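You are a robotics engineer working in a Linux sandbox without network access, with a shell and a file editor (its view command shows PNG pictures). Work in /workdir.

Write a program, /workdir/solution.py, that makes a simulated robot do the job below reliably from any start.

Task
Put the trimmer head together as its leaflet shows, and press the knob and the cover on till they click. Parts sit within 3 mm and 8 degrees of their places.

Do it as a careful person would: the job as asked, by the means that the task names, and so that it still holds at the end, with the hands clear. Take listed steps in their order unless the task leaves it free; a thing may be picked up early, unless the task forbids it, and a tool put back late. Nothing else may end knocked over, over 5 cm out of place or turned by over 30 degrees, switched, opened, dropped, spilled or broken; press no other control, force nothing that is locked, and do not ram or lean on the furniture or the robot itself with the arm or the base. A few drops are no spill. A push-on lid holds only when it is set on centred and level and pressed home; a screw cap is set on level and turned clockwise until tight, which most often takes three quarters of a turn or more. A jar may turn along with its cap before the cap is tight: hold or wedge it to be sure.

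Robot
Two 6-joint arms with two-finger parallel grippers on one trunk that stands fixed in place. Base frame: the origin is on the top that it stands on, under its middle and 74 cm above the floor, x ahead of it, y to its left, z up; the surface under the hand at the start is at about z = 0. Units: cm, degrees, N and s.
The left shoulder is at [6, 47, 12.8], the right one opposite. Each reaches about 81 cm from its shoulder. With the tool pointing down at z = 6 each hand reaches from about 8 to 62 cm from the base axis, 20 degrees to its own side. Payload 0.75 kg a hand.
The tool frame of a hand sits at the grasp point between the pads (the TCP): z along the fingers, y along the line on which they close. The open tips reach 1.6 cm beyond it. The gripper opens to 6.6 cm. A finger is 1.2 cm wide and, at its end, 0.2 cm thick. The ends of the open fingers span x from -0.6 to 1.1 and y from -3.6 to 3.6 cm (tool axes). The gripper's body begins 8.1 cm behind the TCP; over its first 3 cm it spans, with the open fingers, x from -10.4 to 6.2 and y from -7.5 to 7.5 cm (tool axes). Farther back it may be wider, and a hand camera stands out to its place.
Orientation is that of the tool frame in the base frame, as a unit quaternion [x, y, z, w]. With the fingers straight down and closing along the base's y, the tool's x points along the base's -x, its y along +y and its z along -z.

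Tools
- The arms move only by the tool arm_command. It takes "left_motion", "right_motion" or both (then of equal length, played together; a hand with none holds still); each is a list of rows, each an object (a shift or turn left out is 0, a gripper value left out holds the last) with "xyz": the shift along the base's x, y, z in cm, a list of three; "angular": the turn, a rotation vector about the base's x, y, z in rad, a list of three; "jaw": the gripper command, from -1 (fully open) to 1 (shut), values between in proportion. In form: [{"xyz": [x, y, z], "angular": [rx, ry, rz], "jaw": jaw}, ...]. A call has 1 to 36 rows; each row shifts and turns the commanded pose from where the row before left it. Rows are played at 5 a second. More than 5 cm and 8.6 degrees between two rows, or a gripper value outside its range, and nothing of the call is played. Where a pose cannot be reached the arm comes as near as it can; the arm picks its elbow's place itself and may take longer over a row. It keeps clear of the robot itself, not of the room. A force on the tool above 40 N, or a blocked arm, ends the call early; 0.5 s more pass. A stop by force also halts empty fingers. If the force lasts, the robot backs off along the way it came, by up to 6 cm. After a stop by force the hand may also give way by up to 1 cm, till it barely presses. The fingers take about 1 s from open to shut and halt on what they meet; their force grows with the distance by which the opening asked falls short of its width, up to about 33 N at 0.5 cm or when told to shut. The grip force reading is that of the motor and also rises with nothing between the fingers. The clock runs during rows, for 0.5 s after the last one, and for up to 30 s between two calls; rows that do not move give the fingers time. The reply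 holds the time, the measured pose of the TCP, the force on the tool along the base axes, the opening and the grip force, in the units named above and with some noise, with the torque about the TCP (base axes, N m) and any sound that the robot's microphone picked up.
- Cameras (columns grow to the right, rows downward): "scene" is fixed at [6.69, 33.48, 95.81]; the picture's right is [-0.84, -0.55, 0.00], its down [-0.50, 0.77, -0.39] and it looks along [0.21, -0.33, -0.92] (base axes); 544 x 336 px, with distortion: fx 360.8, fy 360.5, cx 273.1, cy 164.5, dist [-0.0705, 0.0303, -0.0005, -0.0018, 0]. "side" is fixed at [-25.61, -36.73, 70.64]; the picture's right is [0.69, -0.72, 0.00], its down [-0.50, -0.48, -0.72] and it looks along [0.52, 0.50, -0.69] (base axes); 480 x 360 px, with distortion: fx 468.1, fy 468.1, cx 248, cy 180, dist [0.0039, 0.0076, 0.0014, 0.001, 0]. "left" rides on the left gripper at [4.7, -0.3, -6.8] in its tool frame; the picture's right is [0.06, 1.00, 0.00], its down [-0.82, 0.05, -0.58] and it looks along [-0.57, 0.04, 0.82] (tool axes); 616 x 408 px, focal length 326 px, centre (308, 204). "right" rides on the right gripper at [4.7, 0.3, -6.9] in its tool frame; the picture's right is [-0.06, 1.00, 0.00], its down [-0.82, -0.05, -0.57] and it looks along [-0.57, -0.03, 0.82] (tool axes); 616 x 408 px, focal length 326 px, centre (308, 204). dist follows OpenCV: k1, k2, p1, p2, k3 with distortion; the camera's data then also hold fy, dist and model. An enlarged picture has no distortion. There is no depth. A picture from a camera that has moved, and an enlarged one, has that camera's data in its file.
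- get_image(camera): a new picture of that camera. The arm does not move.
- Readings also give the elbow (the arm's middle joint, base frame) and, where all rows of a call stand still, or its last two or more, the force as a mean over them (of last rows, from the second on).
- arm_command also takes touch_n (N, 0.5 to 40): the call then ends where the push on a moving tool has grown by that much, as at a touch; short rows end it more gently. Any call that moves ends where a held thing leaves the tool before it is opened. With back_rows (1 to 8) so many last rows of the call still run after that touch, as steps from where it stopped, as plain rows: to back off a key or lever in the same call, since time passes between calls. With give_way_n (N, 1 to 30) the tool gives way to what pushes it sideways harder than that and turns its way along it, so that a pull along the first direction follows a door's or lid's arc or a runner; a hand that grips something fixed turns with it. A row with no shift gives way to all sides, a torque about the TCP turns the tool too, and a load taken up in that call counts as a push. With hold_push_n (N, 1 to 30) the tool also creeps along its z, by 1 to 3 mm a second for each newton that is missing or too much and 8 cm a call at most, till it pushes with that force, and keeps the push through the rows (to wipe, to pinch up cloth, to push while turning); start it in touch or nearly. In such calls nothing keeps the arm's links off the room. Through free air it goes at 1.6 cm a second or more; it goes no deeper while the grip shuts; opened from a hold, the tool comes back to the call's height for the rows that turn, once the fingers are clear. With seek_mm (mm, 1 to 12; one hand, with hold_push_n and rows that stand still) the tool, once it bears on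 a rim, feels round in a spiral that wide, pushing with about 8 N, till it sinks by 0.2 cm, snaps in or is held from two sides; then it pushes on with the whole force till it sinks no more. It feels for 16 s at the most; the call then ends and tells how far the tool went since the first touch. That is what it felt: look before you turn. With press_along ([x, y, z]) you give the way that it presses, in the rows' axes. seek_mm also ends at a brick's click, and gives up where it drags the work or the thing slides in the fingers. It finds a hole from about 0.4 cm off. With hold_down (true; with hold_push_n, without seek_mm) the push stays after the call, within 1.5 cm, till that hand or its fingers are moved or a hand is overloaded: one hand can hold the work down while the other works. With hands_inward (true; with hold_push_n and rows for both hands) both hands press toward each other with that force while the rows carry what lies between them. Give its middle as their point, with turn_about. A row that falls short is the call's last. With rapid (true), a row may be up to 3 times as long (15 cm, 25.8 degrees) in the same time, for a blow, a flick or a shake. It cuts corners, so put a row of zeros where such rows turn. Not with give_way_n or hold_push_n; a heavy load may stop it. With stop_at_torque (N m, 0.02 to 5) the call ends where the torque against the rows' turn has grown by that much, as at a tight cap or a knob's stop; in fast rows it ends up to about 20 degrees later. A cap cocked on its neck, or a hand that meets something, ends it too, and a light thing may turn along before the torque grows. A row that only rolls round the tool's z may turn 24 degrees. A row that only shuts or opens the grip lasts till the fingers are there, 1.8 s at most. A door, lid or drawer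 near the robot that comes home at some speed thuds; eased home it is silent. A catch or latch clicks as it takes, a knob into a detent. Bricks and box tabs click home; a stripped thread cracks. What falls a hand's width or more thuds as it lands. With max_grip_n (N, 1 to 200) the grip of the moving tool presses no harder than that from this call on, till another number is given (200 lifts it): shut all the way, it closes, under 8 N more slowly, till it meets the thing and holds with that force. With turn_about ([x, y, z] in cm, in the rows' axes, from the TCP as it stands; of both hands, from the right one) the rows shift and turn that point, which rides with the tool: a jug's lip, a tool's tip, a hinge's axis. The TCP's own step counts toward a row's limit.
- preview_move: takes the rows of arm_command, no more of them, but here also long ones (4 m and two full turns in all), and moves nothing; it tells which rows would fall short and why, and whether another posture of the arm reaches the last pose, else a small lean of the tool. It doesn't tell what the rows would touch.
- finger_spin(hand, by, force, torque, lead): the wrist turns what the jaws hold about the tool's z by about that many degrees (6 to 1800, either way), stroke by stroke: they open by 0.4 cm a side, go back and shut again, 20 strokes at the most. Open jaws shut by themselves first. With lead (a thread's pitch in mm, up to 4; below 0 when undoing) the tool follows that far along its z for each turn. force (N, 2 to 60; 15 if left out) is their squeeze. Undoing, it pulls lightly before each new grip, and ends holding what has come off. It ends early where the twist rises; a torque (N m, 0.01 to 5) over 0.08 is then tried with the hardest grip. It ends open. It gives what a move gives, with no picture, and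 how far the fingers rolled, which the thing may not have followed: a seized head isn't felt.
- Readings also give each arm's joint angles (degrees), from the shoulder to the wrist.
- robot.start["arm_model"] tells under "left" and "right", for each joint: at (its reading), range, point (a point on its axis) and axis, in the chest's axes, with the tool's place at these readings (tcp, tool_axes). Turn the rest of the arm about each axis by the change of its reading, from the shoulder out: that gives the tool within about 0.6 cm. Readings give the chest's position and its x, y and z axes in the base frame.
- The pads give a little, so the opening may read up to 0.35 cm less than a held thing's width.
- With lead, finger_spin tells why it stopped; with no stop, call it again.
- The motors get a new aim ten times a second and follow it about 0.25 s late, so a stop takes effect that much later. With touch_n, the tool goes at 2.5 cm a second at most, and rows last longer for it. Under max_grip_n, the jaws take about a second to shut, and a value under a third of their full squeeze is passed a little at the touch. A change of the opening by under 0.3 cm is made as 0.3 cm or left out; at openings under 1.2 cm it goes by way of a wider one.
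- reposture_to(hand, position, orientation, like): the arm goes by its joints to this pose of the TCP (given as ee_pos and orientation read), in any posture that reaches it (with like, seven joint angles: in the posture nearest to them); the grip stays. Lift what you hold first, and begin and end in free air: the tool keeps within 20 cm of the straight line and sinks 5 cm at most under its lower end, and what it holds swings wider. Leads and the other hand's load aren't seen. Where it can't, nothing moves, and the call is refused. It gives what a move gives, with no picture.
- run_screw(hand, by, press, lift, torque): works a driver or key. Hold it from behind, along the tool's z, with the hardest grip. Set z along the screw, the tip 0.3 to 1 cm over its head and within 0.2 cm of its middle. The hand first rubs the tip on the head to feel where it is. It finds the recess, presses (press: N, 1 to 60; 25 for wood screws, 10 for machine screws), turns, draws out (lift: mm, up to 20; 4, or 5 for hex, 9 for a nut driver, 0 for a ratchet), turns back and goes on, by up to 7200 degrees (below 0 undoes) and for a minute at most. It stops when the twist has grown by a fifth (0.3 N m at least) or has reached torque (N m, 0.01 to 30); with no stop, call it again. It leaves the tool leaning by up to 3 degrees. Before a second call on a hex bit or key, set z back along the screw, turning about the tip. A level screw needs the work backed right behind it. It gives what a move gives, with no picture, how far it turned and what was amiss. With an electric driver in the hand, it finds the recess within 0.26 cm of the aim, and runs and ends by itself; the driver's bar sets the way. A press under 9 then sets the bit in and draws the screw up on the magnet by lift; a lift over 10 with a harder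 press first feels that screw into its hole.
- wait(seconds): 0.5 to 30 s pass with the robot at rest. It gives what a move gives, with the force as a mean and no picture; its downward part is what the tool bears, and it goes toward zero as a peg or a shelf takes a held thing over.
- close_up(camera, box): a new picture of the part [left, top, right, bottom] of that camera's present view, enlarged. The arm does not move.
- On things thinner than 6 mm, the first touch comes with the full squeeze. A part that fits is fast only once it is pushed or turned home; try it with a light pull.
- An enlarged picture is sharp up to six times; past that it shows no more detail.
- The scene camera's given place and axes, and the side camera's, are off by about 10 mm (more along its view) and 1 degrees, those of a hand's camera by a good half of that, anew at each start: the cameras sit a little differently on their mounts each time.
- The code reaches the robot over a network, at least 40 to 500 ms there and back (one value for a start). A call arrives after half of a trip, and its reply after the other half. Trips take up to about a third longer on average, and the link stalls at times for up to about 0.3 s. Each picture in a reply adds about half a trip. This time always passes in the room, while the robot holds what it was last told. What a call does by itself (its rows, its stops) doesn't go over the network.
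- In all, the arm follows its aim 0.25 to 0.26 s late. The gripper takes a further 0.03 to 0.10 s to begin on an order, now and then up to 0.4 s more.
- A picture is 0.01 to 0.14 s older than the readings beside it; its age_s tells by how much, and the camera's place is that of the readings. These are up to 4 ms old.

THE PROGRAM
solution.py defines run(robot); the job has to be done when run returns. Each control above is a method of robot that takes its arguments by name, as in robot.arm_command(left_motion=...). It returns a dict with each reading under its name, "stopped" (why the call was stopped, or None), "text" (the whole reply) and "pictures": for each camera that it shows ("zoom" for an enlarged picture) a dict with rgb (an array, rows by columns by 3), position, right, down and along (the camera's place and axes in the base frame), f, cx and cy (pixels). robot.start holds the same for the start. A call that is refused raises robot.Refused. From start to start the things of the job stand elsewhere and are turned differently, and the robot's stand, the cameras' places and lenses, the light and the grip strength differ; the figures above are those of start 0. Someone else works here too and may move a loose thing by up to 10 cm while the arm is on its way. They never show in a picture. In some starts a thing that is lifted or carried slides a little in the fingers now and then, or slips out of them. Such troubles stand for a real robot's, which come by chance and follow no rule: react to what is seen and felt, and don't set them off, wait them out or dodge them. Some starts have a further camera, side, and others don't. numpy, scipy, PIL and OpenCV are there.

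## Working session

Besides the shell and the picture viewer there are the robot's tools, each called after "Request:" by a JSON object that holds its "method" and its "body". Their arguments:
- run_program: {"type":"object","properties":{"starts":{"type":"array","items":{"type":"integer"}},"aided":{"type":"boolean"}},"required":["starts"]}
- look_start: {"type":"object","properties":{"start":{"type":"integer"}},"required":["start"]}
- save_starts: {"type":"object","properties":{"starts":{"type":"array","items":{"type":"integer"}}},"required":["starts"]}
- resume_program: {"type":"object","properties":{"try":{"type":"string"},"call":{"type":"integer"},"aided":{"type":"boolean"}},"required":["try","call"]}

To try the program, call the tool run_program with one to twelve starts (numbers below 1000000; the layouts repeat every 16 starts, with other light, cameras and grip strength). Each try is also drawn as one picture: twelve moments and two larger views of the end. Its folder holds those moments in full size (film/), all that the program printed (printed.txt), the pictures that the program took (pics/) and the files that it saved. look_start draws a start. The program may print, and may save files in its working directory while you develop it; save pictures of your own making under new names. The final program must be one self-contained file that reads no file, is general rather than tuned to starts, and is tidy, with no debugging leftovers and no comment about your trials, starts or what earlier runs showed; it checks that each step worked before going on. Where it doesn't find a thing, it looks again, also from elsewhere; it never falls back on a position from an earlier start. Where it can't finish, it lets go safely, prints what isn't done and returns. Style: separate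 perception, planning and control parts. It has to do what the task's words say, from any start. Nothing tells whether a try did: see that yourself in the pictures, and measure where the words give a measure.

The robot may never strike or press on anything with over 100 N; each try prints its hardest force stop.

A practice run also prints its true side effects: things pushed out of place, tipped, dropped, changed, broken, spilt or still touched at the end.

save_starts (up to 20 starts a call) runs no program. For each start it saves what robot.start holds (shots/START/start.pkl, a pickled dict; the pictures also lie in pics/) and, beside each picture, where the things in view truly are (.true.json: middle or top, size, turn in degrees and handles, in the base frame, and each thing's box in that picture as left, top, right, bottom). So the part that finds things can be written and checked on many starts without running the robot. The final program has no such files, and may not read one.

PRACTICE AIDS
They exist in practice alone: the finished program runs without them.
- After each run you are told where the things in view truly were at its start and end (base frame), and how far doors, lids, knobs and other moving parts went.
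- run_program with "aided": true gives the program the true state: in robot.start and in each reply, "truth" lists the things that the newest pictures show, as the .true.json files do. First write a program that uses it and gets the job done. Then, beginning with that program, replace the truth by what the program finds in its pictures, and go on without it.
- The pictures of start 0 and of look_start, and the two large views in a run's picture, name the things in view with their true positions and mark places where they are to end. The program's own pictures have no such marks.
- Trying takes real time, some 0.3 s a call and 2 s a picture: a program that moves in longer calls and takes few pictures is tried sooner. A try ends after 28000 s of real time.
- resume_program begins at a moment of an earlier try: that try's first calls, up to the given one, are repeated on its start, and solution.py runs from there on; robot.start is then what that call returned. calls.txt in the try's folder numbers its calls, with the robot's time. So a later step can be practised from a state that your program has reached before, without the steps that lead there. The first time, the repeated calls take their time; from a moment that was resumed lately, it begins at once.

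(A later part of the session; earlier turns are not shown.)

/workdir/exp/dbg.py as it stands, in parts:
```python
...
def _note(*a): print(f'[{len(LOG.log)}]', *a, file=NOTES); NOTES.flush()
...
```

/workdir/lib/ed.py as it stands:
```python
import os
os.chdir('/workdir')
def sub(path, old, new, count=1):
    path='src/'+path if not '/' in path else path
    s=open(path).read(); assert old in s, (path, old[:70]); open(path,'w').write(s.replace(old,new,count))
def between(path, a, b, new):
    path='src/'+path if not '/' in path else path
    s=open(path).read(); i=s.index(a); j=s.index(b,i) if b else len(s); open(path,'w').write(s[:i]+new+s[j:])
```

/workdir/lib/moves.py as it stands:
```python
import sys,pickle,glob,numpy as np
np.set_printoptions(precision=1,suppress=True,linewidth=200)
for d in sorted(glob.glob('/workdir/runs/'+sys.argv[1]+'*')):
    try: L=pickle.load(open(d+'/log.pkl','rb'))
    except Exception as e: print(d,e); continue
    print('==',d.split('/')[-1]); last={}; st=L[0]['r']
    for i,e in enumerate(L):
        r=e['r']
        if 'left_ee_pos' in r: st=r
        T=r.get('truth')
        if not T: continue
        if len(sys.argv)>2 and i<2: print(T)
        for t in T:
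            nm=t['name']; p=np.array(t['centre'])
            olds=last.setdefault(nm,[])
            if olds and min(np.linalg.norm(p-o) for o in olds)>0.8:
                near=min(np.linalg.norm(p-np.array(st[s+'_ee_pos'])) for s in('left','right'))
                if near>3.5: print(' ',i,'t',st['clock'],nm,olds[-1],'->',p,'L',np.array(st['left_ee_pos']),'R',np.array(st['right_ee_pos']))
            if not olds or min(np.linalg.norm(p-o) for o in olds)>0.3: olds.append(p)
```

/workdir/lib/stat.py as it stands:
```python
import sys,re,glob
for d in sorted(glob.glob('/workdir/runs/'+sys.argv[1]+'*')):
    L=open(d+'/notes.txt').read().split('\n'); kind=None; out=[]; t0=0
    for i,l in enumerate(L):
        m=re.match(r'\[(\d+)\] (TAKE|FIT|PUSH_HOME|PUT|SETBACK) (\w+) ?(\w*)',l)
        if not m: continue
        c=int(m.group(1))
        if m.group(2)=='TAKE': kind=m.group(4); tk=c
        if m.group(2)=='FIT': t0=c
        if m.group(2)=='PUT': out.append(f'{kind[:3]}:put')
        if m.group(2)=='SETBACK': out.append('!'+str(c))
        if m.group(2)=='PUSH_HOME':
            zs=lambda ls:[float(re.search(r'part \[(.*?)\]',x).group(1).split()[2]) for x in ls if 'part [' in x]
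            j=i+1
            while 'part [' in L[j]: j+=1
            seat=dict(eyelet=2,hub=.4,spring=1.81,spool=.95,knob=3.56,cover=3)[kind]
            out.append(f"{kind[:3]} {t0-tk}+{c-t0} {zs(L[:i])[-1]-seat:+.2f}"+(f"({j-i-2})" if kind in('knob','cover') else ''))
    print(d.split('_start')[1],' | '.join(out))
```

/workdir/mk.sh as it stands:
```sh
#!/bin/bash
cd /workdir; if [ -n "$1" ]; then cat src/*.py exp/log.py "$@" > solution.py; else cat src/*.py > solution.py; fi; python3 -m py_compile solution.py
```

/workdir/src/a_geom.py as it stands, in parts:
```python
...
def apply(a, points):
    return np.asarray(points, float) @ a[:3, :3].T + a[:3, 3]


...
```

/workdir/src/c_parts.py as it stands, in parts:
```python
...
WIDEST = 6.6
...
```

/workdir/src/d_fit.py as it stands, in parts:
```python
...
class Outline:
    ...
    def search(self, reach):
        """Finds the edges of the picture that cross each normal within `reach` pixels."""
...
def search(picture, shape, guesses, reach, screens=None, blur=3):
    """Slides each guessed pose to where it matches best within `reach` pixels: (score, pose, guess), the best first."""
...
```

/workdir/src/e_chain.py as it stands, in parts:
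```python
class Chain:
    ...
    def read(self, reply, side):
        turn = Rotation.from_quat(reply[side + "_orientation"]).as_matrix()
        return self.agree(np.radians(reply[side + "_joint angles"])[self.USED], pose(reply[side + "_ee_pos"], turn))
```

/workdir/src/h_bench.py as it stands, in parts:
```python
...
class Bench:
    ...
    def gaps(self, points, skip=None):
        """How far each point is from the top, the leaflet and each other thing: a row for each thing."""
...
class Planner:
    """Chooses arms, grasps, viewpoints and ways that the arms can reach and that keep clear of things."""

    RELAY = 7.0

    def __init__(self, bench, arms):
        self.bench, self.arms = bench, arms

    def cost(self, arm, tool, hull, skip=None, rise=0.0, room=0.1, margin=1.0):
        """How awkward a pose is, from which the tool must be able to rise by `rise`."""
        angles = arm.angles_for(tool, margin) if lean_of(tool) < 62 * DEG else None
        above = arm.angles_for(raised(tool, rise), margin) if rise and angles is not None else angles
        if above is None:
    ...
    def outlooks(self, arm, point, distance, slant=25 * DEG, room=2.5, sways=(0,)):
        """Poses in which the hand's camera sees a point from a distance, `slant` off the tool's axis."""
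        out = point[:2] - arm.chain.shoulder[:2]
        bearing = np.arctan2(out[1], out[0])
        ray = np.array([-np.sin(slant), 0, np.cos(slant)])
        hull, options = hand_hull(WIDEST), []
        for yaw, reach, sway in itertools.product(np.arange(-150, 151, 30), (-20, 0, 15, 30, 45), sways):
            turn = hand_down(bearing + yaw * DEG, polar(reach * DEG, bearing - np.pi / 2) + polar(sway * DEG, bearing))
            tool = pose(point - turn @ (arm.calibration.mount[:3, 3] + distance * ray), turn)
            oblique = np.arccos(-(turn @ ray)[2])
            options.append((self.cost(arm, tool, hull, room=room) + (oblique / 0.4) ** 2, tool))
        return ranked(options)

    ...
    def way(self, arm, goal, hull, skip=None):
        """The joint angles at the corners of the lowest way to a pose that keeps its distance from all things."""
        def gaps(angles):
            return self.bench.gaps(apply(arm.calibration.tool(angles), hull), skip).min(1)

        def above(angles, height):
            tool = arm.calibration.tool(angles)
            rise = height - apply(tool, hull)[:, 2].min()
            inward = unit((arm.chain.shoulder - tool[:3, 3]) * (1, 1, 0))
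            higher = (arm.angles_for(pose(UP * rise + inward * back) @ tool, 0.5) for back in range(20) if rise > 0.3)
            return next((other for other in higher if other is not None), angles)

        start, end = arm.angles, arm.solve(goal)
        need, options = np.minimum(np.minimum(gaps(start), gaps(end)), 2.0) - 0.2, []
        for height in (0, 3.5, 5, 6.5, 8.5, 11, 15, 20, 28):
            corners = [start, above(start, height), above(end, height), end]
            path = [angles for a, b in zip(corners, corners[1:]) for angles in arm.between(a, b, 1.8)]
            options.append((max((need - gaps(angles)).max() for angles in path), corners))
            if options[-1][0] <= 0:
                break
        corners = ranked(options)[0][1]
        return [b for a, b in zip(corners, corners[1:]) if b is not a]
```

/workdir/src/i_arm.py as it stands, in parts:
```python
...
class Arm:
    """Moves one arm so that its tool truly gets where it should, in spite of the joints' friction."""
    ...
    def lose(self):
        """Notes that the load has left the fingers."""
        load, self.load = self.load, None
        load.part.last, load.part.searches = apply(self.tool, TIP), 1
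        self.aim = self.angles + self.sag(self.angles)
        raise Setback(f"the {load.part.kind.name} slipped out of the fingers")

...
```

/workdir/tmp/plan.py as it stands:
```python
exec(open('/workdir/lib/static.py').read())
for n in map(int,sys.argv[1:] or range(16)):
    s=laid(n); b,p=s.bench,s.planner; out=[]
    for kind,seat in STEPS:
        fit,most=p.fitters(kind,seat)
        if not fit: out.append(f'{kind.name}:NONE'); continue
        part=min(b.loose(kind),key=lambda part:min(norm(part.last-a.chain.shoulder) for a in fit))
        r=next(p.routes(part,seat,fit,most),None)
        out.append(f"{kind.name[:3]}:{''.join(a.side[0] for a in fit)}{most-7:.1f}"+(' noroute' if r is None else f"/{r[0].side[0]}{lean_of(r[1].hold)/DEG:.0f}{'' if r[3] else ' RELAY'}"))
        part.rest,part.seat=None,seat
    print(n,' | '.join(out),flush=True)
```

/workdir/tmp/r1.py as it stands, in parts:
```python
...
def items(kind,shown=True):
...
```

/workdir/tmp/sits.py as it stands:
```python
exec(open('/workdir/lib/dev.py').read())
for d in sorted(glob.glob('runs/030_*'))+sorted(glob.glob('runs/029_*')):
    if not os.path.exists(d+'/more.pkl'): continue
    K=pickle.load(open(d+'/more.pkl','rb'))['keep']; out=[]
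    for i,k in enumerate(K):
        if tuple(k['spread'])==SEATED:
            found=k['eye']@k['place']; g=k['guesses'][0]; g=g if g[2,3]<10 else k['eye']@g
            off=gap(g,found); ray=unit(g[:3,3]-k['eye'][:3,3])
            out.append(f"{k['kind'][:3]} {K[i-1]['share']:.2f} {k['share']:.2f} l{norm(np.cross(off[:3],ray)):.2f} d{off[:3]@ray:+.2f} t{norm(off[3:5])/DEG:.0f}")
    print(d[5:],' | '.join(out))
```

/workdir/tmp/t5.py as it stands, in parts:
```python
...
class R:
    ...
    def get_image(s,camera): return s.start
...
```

```bash
cd /workdir; python3 lib/stat.py 031; python3 lib/moves.py 031; sed -i "s/for d in sorted(glob.glob('runs\/030_\*'))+sorted(glob.glob('runs\/029_\*')):/for d in sorted(glob.glob('runs\/'+sys.argv[1]+'_*')):/; s/if not os.path.exists.*//; s/K=pickle.load(open(d+'\/more.pkl','rb'))/K=more(d[5:])/" tmp/sits.py; python3 tmp/sits.py 031
```

```text
32 eye 15+19 +0.13 | eye:put | eye 13+23 +0.05 | hub 14+37 +0.07 | spr 15+25 +0.09 | spo 11+23 +0.17 | kno 16+18 +0.13(5) | cov 11+23 +0.12(5)
33 eye 15+19 -0.02 | eye 13+17 +0.02 | hub:put | hub 15+24 +0.07 | spr 15+24 +0.11 | !287 | spo 14+29 +0.04 | kno 14+25 +0.13(4) | cov 11+21 +0.14(6)
34 eye 15+16 +0.19 | eye 13+17 +0.04 | hub 14+21 +0.15 | spr 15+17 +0.12 | spo 11+35 +0.14 | kno 15+24 +0.36(4) | cov 11+24 +0.18(5)
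35 eye 16+21 -0.01 | eye 16+20 -0.07 | hub 15+22 +0.19 | spr 14+14 +0.09 | spo 10+27 +0.19 | kno 14+27 +0.20(4) | cov 10+25 +0.14(5)
36 eye 17+27 +0.20 | eye 13+25 +0.12 | hub 14+27 +0.05 | spr 14+20 +0.05 | spo 14+35 +0.14 | kno 14+19 +0.18(4) | cov 10+22 +0.15(5)
38 eye 13+17 -0.08 | eye 15+25 -0.01 | hub:put | hub 13+31 +0.08 | spr 14+18 +0.06 | spo 11+28 -0.04 | kno 14+23 +0.10(5) | cov:put | cov 12+15 +0.08(5)
39 eye 14+19 -0.03 | eye 14+21 -0.04 | hub 13+28 +0.10 | spr 14+24 +0.06 | spo 13+32 +0.07 | kno 15+22 +0.14(5) | cov:put | cov 11+19 +0.13(5)
40 eye 14+26 +0.03 | eye 13+18 -0.01 | hub 15+20 +0.12 | spr 14+22 +0.02 | spo 13+25 +0.06 | kno 16+27 +0.15(4) | cov 11+23 +0.15(5)
41 eye 16+20 -0.04 | eye:put | eye 13+16 +0.03 | hub 15+30 +0.20 | spr 15+16 -0.08 | spo 14+32 +0.02 | kno 16+22 +0.17(4) | cov:put | cov 11+18 +0.18(4)
42 eye 16+22 +0.01 | eye 13+16 -0.09 | hub 13+30 +0.08 | spr 14+16 +0.19 | spo 13+29 +0.01 | kno 15+25 +0.17(5) | cov 11+19 +0.15(5)
44 eye 15+18 -0.06 | eye 16+30 -0.08 | hub 14+31 +0.01 | spr 14+17 +0.19 | spo 14+29 -0.02 | kno 14+28 +0.10(4) | cov 10+24 +0.19(5)
46 eye 13+18 -0.04 | eye 16+19 -0.02 | hub 14+33 +0.01 | spr 15+22 +0.14 | spo 14+23 +0.08 | kno 15+24 +0.14(4) | cov 12+19 +0.15(5)
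== 031_start32
  0 t 0.0 line eyelet [39.1 20.3  0.9] -> [16.6 15.1  0.9] L [31.7 15.9 26.3] R [ 27. -10.  27.]
  36 t 98.0 bump spring [29.5  9.1  1.3] -> [22.4 15.3  1.3] L [28.5  6.7  7. ] R [ 27.8 -47.1  28.1]
== 031_start33
  0 t 0.0 line eyelet [47.8 16.3  0.9] -> [44.  12.2  0.9] L [31.4 16.2 26.3] R [ 33.  -12.4  24.1]
  284 t 573.3 wound spool [14.9  8.1  2.2] -> [14.8 15.7  2.2] L [14.9  8.2  6.7] R [ 28.1 -47.2  28.1]
== 031_start34
  0 t 0.0 line eyelet [37.1 15.   0.9] -> [17.  12.4  0.9] L [32.6 33.7 30.2] R [28.6 -0.8 21.3]
== 031_start35
  0 t 0.0 line eyelet [22.6 -9.1  0.9] -> [35.5  4.9  0.9] L [34.9  4.8 21.3] R [ 41.1 -31.1  23.7]
== 031_start36
  0 t 0.0 line eyelet [38.9  3.   0.9] -> [16.6  0.7  0.9] L [32.2 14.4 21.5] R [ 32.1 -14.5  21.5]
== 031_start38
  0 t 0.0 line eyelet [23.3 -0.7  0.9] -> [15.4 10.4  0.9] L [30.  29.2 26.7] R [34.8 -5.  21.3]
  26 t 74.4 wound spool [23.3 27.8  2.2] -> [26.6 29.3  2.2] L [25.2 25.   6.2] R [ 27.8 -47.   27.8]
== 031_start39
  0 t 0.0 line eyelet [16.7  9.5  0.9] -> [22.5 22.8  0.9] L [31.2 43.7 25.9] R [ 39.5 -46.9  20.2]
== 031_start40
  0 t 0.0 line eyelet [33.3 29.2  0.9] -> [24.3 12.2  0.9] L [32.6 13.6 24.7] R [ 37.4 -18.4  21.5]
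== 031_start41
  0 t 0.0 line eyelet [24.6 22.7  0.9] -> [ 12.5 -17.2   0.9] L [39.5 47.  20.2] R [ 28.6 -30.6  32.5]
== 031_start42
  0 t 0.0 line eyelet [19.6 10.   0.9] -> [39.2 27.7  0.9] L [30.1 29.1 29.7] R [34.5 -6.4 21.4]
== 031_start44
  0 t 0.0 line eyelet [ 28.  -10.7   0.9] -> [18.  14.3  0.9] L [31.9 15.3 27.6] R [27.1 -9.5 26.7]
== 031_start46
  0 t 0.0 line eyelet [17.3 -8.9  0.9] -> [40.7 38.5  0.9] L [30.1 35.9 30.4] R [ 39.5 -47.   20.2]
031_start32 eye 0.85 0.89 l0.03 d+0.01 t0 | eye 0.83 0.80 l0.04 d+0.04 t1 | hub 0.83 0.81 l0.01 d-0.02 t0 | spr 0.83 0.74 l0.20 d+0.12 t4 | spo 0.83 0.81 l0.01 d+0.02 t0 | kno 0.80 0.77 l0.03 d-0.08 t1 | cov 0.78 0.83 l0.02 d-0.00 t0
031_start33 eye 0.82 0.79 l0.03 d+0.06 t0 | eye 0.83 0.83 l0.06 d+0.06 t1 | hub 0.80 0.72 l0.01 d+0.01 t0 | spr 0.80 0.66 l0.14 d+0.01 t2 | spo 0.82 0.80 l0.05 d+0.05 t0 | kno 0.77 0.72 l0.07 d+0.06 t1 | cov 0.77 0.77 l0.00 d+0.02 t0
031_start34 eye 0.82 0.76 l0.05 d+0.21 t2 | eye 0.82 0.84 l0.08 d+0.08 t2 | hub 0.81 0.79 l0.02 d-0.03 t0 | spr 0.80 0.70 l0.03 d-0.18 t2 | spo 0.76 0.74 l0.04 d-0.09 t0 | kno 0.78 0.70 l0.05 d+0.02 t1 | cov 0.79 0.80 l0.01 d-0.03 t0
031_start35 eye 0.81 0.81 l0.04 d+0.03 t0 | eye 0.84 0.81 l0.06 d+0.09 t2 | hub 0.81 0.76 l0.02 d-0.01 t0 | spr 0.83 0.73 l0.04 d+0.02 t0 | spo 0.75 0.81 l0.06 d+0.07 t0 | kno 0.80 0.79 l0.03 d-0.07 t1 | cov 0.78 0.82 l0.01 d+0.01 t0
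031_start36 eye 0.82 0.82 l0.01 d+0.08 t0 | eye 0.81 0.82 l0.01 d+0.08 t0 | hub 0.80 0.81 l0.01 d-0.00 t0 | spr 0.83 0.74 l0.17 d-0.03 t4 | spo 0.80 0.77 l0.03 d+0.02 t0 | kno 0.83 0.80 l0.06 d-0.07 t1 | cov 0.83 0.84 l0.01 d+0.01 t0
031_start38 eye 0.84 0.81 l0.02 d+0.09 t0 | eye 0.83 0.81 l0.03 d+0.08 t0 | hub 0.81 0.80 l0.02 d-0.02 t0 | spr 0.81 0.75 l0.03 d+0.02 t1 | spo 0.79 0.76 l0.07 d-0.02 t0 | kno 0.78 0.83 l0.04 d-0.08 t1 | cov 0.83 0.83 l0.01 d+0.00 t0
031_start39 eye 0.82 0.79 l0.00 d+0.00 t1 | eye 0.83 0.85 l0.03 d+0.04 t2 | hub 0.81 0.78 l0.03 d-0.00 t0 | spr 0.82 0.68 l0.16 d+0.06 t4 | spo 0.79 0.78 l0.02 d-0.05 t0 | kno 0.83 0.80 l0.02 d-0.08 t1 | cov 0.79 0.81 l0.02 d-0.01 t0
031_start40 eye 0.83 0.84 l0.17 d+0.08 t1 | eye 0.83 0.79 l0.04 d-0.05 t0 | hub 0.81 0.78 l0.01 d-0.02 t0 | spr 0.81 0.71 l0.13 d-0.00 t1 | spo 0.75 0.78 l0.06 d-0.04 t0 | kno 0.81 0.80 l0.07 d-0.05 t1 | cov 0.79 0.84 l0.01 d+0.00 t0
031_start41 eye 0.84 0.82 l0.03 d+0.09 t0 | eye 0.82 0.72 l0.07 d+0.15 t3 | hub 0.79 0.79 l0.02 d-0.00 t0 | spr 0.82 0.76 l0.12 d-0.24 t0 | spo 0.78 0.75 l0.07 d+0.05 t0 | kno 0.77 0.81 l0.06 d-0.03 t1 | cov 0.81 0.82 l0.03 d-0.01 t0
031_start42 eye 0.80 0.81 l0.02 d-0.06 t1 | eye 0.80 0.77 l0.03 d+0.01 t0 | hub 0.79 0.79 l0.02 d-0.02 t0 | spr 0.79 0.68 l0.02 d-0.13 t3 | spo 0.76 0.78 l0.06 d-0.02 t0 | kno 0.80 0.82 l0.07 d-0.02 t1 | cov 0.77 0.80 l0.00 d+0.02 t0
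031_start44 eye 0.85 0.79 l0.02 d+0.16 t1 | eye 0.82 0.80 l0.02 d+0.12 t0 | hub 0.82 0.80 l0.01 d+0.02 t0 | spr 0.81 0.72 l0.10 d-0.01 t1 | spo 0.78 0.79 l0.10 d+0.03 t0 | kno 0.84 0.78 l0.04 d-0.02 t1 | cov 0.82 0.81 l0.01 d-0.00 t0
031_start46 eye 0.85 0.81 l0.06 d+0.01 t0 | eye 0.83 0.76 l0.05 d+0.08 t2 | hub 0.81 0.79 l0.01 d-0.00 t0 | spr 0.83 0.67 l0.12 d+0.19 t3 | spo 0.80 0.77 l0.05 d-0.02 t1 | kno 0.83 0.79 l0.02 d-0.07 t0 | cov 0.81 0.81 l0.00 d-0.01 t0
```

```bash
cd /workdir && grep -E "^\[(2[0-9])\]" runs/031_start38/notes.txt; grep -E "^\[(3[2-8])\]" runs/031_start32/notes.txt; python3 - <<'EOF'
import pickle,glob,re,numpy as np
for d in sorted(glob.glob('/workdir/runs/03[01]*')):
    z=[]
    for l in open(d+'/notes.txt'):
        if 'TAKE' in l: break
        m=re.search(r'tip \[(.*?)\]',l)
        if m: z.append(float(m.group(1).split()[2]))
    print(d[-12:],sorted(z)[:5])
L=pickle.load(open('/workdir/runs/031_start38/log.pkl','rb'))
for i in range(20,32):
    T=L[i]['r'].get('truth') or []
    print(i,L[i]['name'],[(t['centre'],t['yaw']) for t in T if 'wound' in t['name']])
EOF
```

```text
[21]   find#3 l housing UNKN 0.79 n638 at [32.64 12.94 -0.03] yaw -11.2 d [-0.16  0.   -0.03] [ 0.7  0.8 -0. ]
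[24]     l 57r tip [31.66 21.58  8.52] w6.6 [4.4, -2.4, -0.4]  
[26]   find#4 l housing UNKN 0.85 n464 at [32.63 13.58 -0.19] yaw -10.2 d [-0.27  0.68 -0.19] [ 0.9 -1.1  0.5]
[28]     l 44r tip [27.23 17.92 10.01] w6.6 [0.2, -1.5, -2.2]  
[32]   find#6 l housing UNKN 0.84 n396 at [33.04 -2.59 -0.19] yaw 101.0 d [-0.02 -0.95  1.31] [ -2.5   2.1 178.5]
[34]     l 28r tip [32.75  4.91  9.23] w6.61 [4.3, -6.6, -1.4]  
[36]   find#7 l housing UNKN 0.82 n624 at [32.31 -1.5  -0.05] yaw 101.8 d [ 0.22  0.23 -0.05] [ 0.5 -1.4  0.9]
[38]     l 43r tip [28.67  2.65  9.78] w6.61 [1.5, -4.2, -4.1]  
/030_start16 [8.25, 8.52, 9.29, 9.89, 10.9]
/030_start17 [9.2, 9.35, 9.48, 10.2, 10.27]
/030_start20 [8.96, 9.24, 10.44, 10.72, 10.86]
/030_start22 [9.42, 9.81, 10.11, 11.51, 14.55]
/030_start23 [9.12, 9.21, 10.01, 10.18, 11.08]
/030_start24 [8.44, 8.59, 8.89, 9.0, 9.88]
/030_start26 [8.95, 9.6, 10.29, 10.36, 10.78]
/030_start27 [9.45, 9.56, 10.22, 10.78, 11.58]
/030_start29 [8.84, 9.28, 9.97, 11.25, 11.64]
/030_start30 [7.98, 9.15, 9.36, 9.47, 9.89]
/030_start31 [9.93, 10.28, 11.94, 12.16, 12.16]
s/030_start5 [9.2, 9.23, 10.64, 11.13, 11.19]
/031_start32 [9.18, 9.23, 9.38, 9.78, 10.19]
/031_start33 [9.45, 9.7, 9.81, 10.09, 10.29]
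/031_start34 [9.27, 11.11, 11.51, 11.85, 12.56]
/031_start35 [9.13, 9.43, 9.54, 9.95, 10.02]
/031_start36 [8.31, 9.76, 9.88, 9.91, 10.14]
/031_start38 [8.52, 10.01, 10.15, 11.62, 11.79]
/031_start39 [10.17, 10.29, 11.12, 13.63, 13.73]
/031_start40 [7.83, 8.67, 9.5, 10.07, 10.26]
/031_start41 [9.01, 9.59, 10.88, 11.22, 11.82]
/031_start42 [9.03, 9.86, 10.32, 10.78, 11.22]
/031_start44 [8.19, 8.42, 8.58, 9.53, 9.74]
/031_start46 [8.55, 8.96, 9.7, 9.77, 9.81]
20 close_up [([23.3, 27.8, 2.2], 116.0)]
21 arm_command [([23.3, 27.8, 2.2], 116.0)]
22 arm_command [([23.3, 27.8, 2.2], 116.0)]
23 arm_command [([23.3, 27.8, 2.2], 116.0)]
24 get_image [([23.3, 27.8, 2.2], 116.0)]
25 close_up [([23.3, 27.8, 2.2], 116.0)]
26 arm_command [([26.6, 29.3, 2.2], 114.0)]
27 arm_command [([26.6, 29.3, 2.2], 114.0)]
28 get_image [([26.6, 29.3, 2.2], 114.0)]
29 close_up [([26.6, 29.3, 2.2], 114.0)]
30 arm_command [([26.6, 29.3, 2.2], 114.0)]
31 arm_command [([26.6, 29.3, 2.2], 114.0)]
```

```bash
cd /workdir && python3 - <<'EOF'
exec(open('lib/ed.py').read())
sub('h_bench.py','''        need, options = np.minimum(np.minimum(gaps(start), gaps(end)), 2.0) - 0.2, []
''','''        nearest = np.minimum(gaps(start), gaps(end))
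        need, options = np.r_[min(nearest[0], self.OVER_ALL), np.minimum(nearest[1:], 2.0)] - 0.2, []
''')
sub('h_bench.py','    RELAY = 7.0\n','    RELAY, OVER_ALL = 7.0, 7.0\n')
sub('h_bench.py','''            options.append((self.cost(arm, tool, hull, room=room) + (oblique / 0.4) ** 2, tool))
''','''            if apply(tool, hull)[:, 2].min() > self.OVER_ALL:
                options.append((self.cost(arm, tool, hull, room=room) + (oblique / 0.4) ** 2, tool))
''')
open('exp/slip.py','w').write('''

LIMIT = 2200
_plain_play = Arm.play
SLIPS = {}
def _slip_play(a, aims, opening=None, **o):
    if a.load is not None and opening is None:
        part = a.load.part
        if not SLIPS: SLIPS['rng'] = np.random.default_rng(int(abs(np.sum(a.robot.start['left_ee_pos'])) * 1000) + SEED)
        if part not in SLIPS: SLIPS[part] = int(SLIPS['rng'].integers(*WHEN)) if part.kind.name in WHICH else 1e9
        k = SLIPS[part]; SLIPS[part] -= len(aims)
        if k < len(aims):
            SLIPS[part] = 1e9; load, a.load = a.load, None
            real = a.robot
            class Proxy:
                def arm_command(s, **kw):
                    key = a.side + '_motion'; rows = [dict(r) for r in kw[key]]
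                    if not hasattr(s, 'done'):
                        s.done = True; rows[min(max(k - 2, 0), len(rows) - 1)]['jaw'] = float(np.clip(1 - 2 * (load.width + 1.0) / WIDEST, -1, 1))
                    return real.arm_command(**dict(kw, **{key: rows}))
            a.robot = Proxy(); _note('INJECT', part.kind.name, k, len(aims), (a.tool @ load.hold)[:3, 3])
            try: _plain_play(a, aims, opening, **o)
            finally: a.robot = real
            _plain_play(a, [a.aim] * 6, 0)
            T = [t for t in real.get_image(camera='scene').get('truth') or [] if part.kind.name == t['name'].split()[-1]]
            _note('LANDED', [{k: v for k, v in t.items() if k in ('centre', 'size', 'yaw', 'tilt', 'tilted')} for t in T])
            a.load = load; a.lose()
    return _plain_play(a, aims, opening, **o)
Arm.play = _slip_play
SEED = 0; WHEN = (4, 26); WHICH = ('eyelet', 'hub', 'spring', 'spool', 'knob', 'cover')
''')
EOF
./mk.sh exp/dbg.py exp/slip.py; python3 tmp/plan.py 5 9 15 2>&1 | tail -30; grep -E "FIT|TAKE" -A9 runs/031_start42/notes.txt | grep -v find | head -50
```

```text
5 eye:lr4.8/l20 RELAY | eye:lr4.8/l0 | hub:lr3.3/l10 | spr:lr3.3/l0 | spo:lr2.4/l0 | kno:lr3.4/r30 RELAY | cov:lr3.9/r0
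9 eye:lr4.4/r10 RELAY | eye:r7.4/l0 RELAY | hub:lr5.5/r10 | spr:lr4.1/r10 | spo:lr3.0/l20 | kno:lr4.0/r10 | cov:lr4.6/r30 RELAY
15 eyelet:NONE | eye:lr4.4/r0 | hub:r4.3/l10 RELAY | spr:lr4.1/l20 | spo:lr3.0/r20 | kno:lr4.0/l30 RELAY | cov:lr4.7/r20
[69] TAKE left eyelet   cpu 18
[70]     r 11r tip [ 27.66 -46.87  26.51] w6.6 [3.4, 1.5, 3.4]  
[71]     l 13r tip [39.07 27.82  9.85] w6.6 [-5.6, 3.9, -0.9]  
[74]     l 7r tip [39.06 27.79  2.64] w3.0 [-1.6, 0.6, 1.3]  
[77]     l 6r tip [38.82 27.89  0.41] w3.0 [-3.4, 1.6, 1.7]  
[78]     l 3r tip [39.06 27.91  0.35] w3.0 [4.0, -1.8, -1.1]  
[79]     l 3r tip [38.99 27.96  0.51] w3.0 [0.7, -1.4, -4.4]  
--
[85] FIT left  cpu 20
[85] PEER left  cpu 20
[86]     l 17r tip [29.72  6.38  6.91] w0.89 [-3.3, 5.8, -1.3]  part [29.73  6.43  6.33] t0.2 y102.5 
[90]     l 3r tip [29.87  6.56  6.76] w0.89 [4.9, -7.0, 0.7]  part [29.89  6.57  6.14] t0.1 y102.3 
[91]     l 6r tip [29.85  6.56  5.17] w0.89 [0.6, 0.4, 2.2]  part [29.87  6.57  4.56] t0.1 y102.5 
[92]     l 3r tip [29.7   6.55  5.19] w0.89 [0.1, 0.7, -1.8]  part [29.71  6.56  4.58] t0.3 y102.3 
--
[115] TAKE left eyelet   cpu 25
[116]     l 13r tip [19.56 10.19  9.83] w6.6 [2.7, -8.7, -0.6]  
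[119]     l 7r tip [19.61 10.12  2.82] w3.0 [-0.4, 0.6, 2.6]  
[122]     l 7r tip [19.63 10.04  0.66] w3.0 [0.4, 1.5, 2.3]  
[125]     l 6r tip [19.62 10.05  0.59] w0.89 [1.5, -1.9, 5.1]  
[128]     l 5r tip [19.54 10.1   1.96] w0.89 [-0.2, 0.2, -4.3]  part [19.51 10.11  1.36] t0.3 y80.6 
[128] FIT left  cpu 26
[128] PEER left  cpu 26
[129]     l 11r tip [27.64 15.97  6.93] w0.89 [2.7, -6.8, -0.8]  part [27.62 15.97  6.34] t0.1 y102.2 
[132]     l 3r tip [27.72 16.12  6.94] w0.89 [3.7, -5.8, -0.5]  part [27.69 16.12  6.27] t0.1 y102.4 
[133]     l 6r tip [27.77 16.01  5.28] w0.89 [1.5, -0.2, 2.5]  part [27.74 16.01  4.61] t0.2 y102.8 
[134]     l 3r tip [27.58 16.07  5.28] w0.89 [-0.1, 0.0, -0.5]  part [27.55 16.08  4.61] t0.3 y102.6 
--
[152] TAKE left hub   cpu 31
[153]     l 7r tip [28.45 20.7  10.21] w6.6 [4.3, -6.3, 0.8]  
[156]     l 7r tip [28.45 20.63  3.23] w4.19 [0.8, -1.8, 2.4]  
[159]     l 7r tip [28.48 20.66  0.79] w4.19 [0.9, -1.9, 2.3]  
[162]     l 6r tip [28.4  20.73  0.72] w2.54 [-0.1, 1.4, 3.8]  
[165]     l 5r tip [28.33 20.82  2.06] w2.54 [-1.0, -0.1, -4.9]  part [28.31 20.73  1.33] t0.4 y-0.1 
[165] FIT left  cpu 32
[165] PEER left  cpu 32
[166]     l 12r tip [28.94 11.35  4.78] w2.54 [1.9, -1.6, 2.2]  part [28.87 11.28  4.06] t0.3 y-34.9 
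[169]     l 3r tip [28.62 11.34  4.56] w2.54 [4.7, -6.9, -0.7]  part [28.62 11.32  3.86] t0.1 y-35.3 
[170]     l 6r tip [28.56 11.32  3.16] w2.54 [1.0, -1.9, 1.9]  part [28.55 11.3   2.45] t0.2 y-35.4 
--
[203] TAKE left spring   cpu 38
[204]     l 17r tip [16.53  1.18 10.51] w6.6 [-2.2, 9.4, -1.7]  
[207]     l 7r tip [15.64  0.98  3.46] w3.6 [1.1, -1.5, 1.4]  
[210]     l 7r tip [15.5   0.81  1.32] w3.6 [1.1, -1.3, 2.9]  
[211]     l 3r tip [15.45  0.97  1.34] w3.6 [0.2, 0.0, -0.8]  
[214]     l 6r tip [15.5   1.    1.35] w1.91 [-0.5, 1.2, -0.2]  
--
[217] FIT left  cpu 39
[217] PEER left  cpu 39
[218]     l 21r tip [28.56 11.09  6.27] w1.91 [1.1, -2.9, 2.2]  part [28.57 11.09  4.92] t0.2 y-20.1 
```

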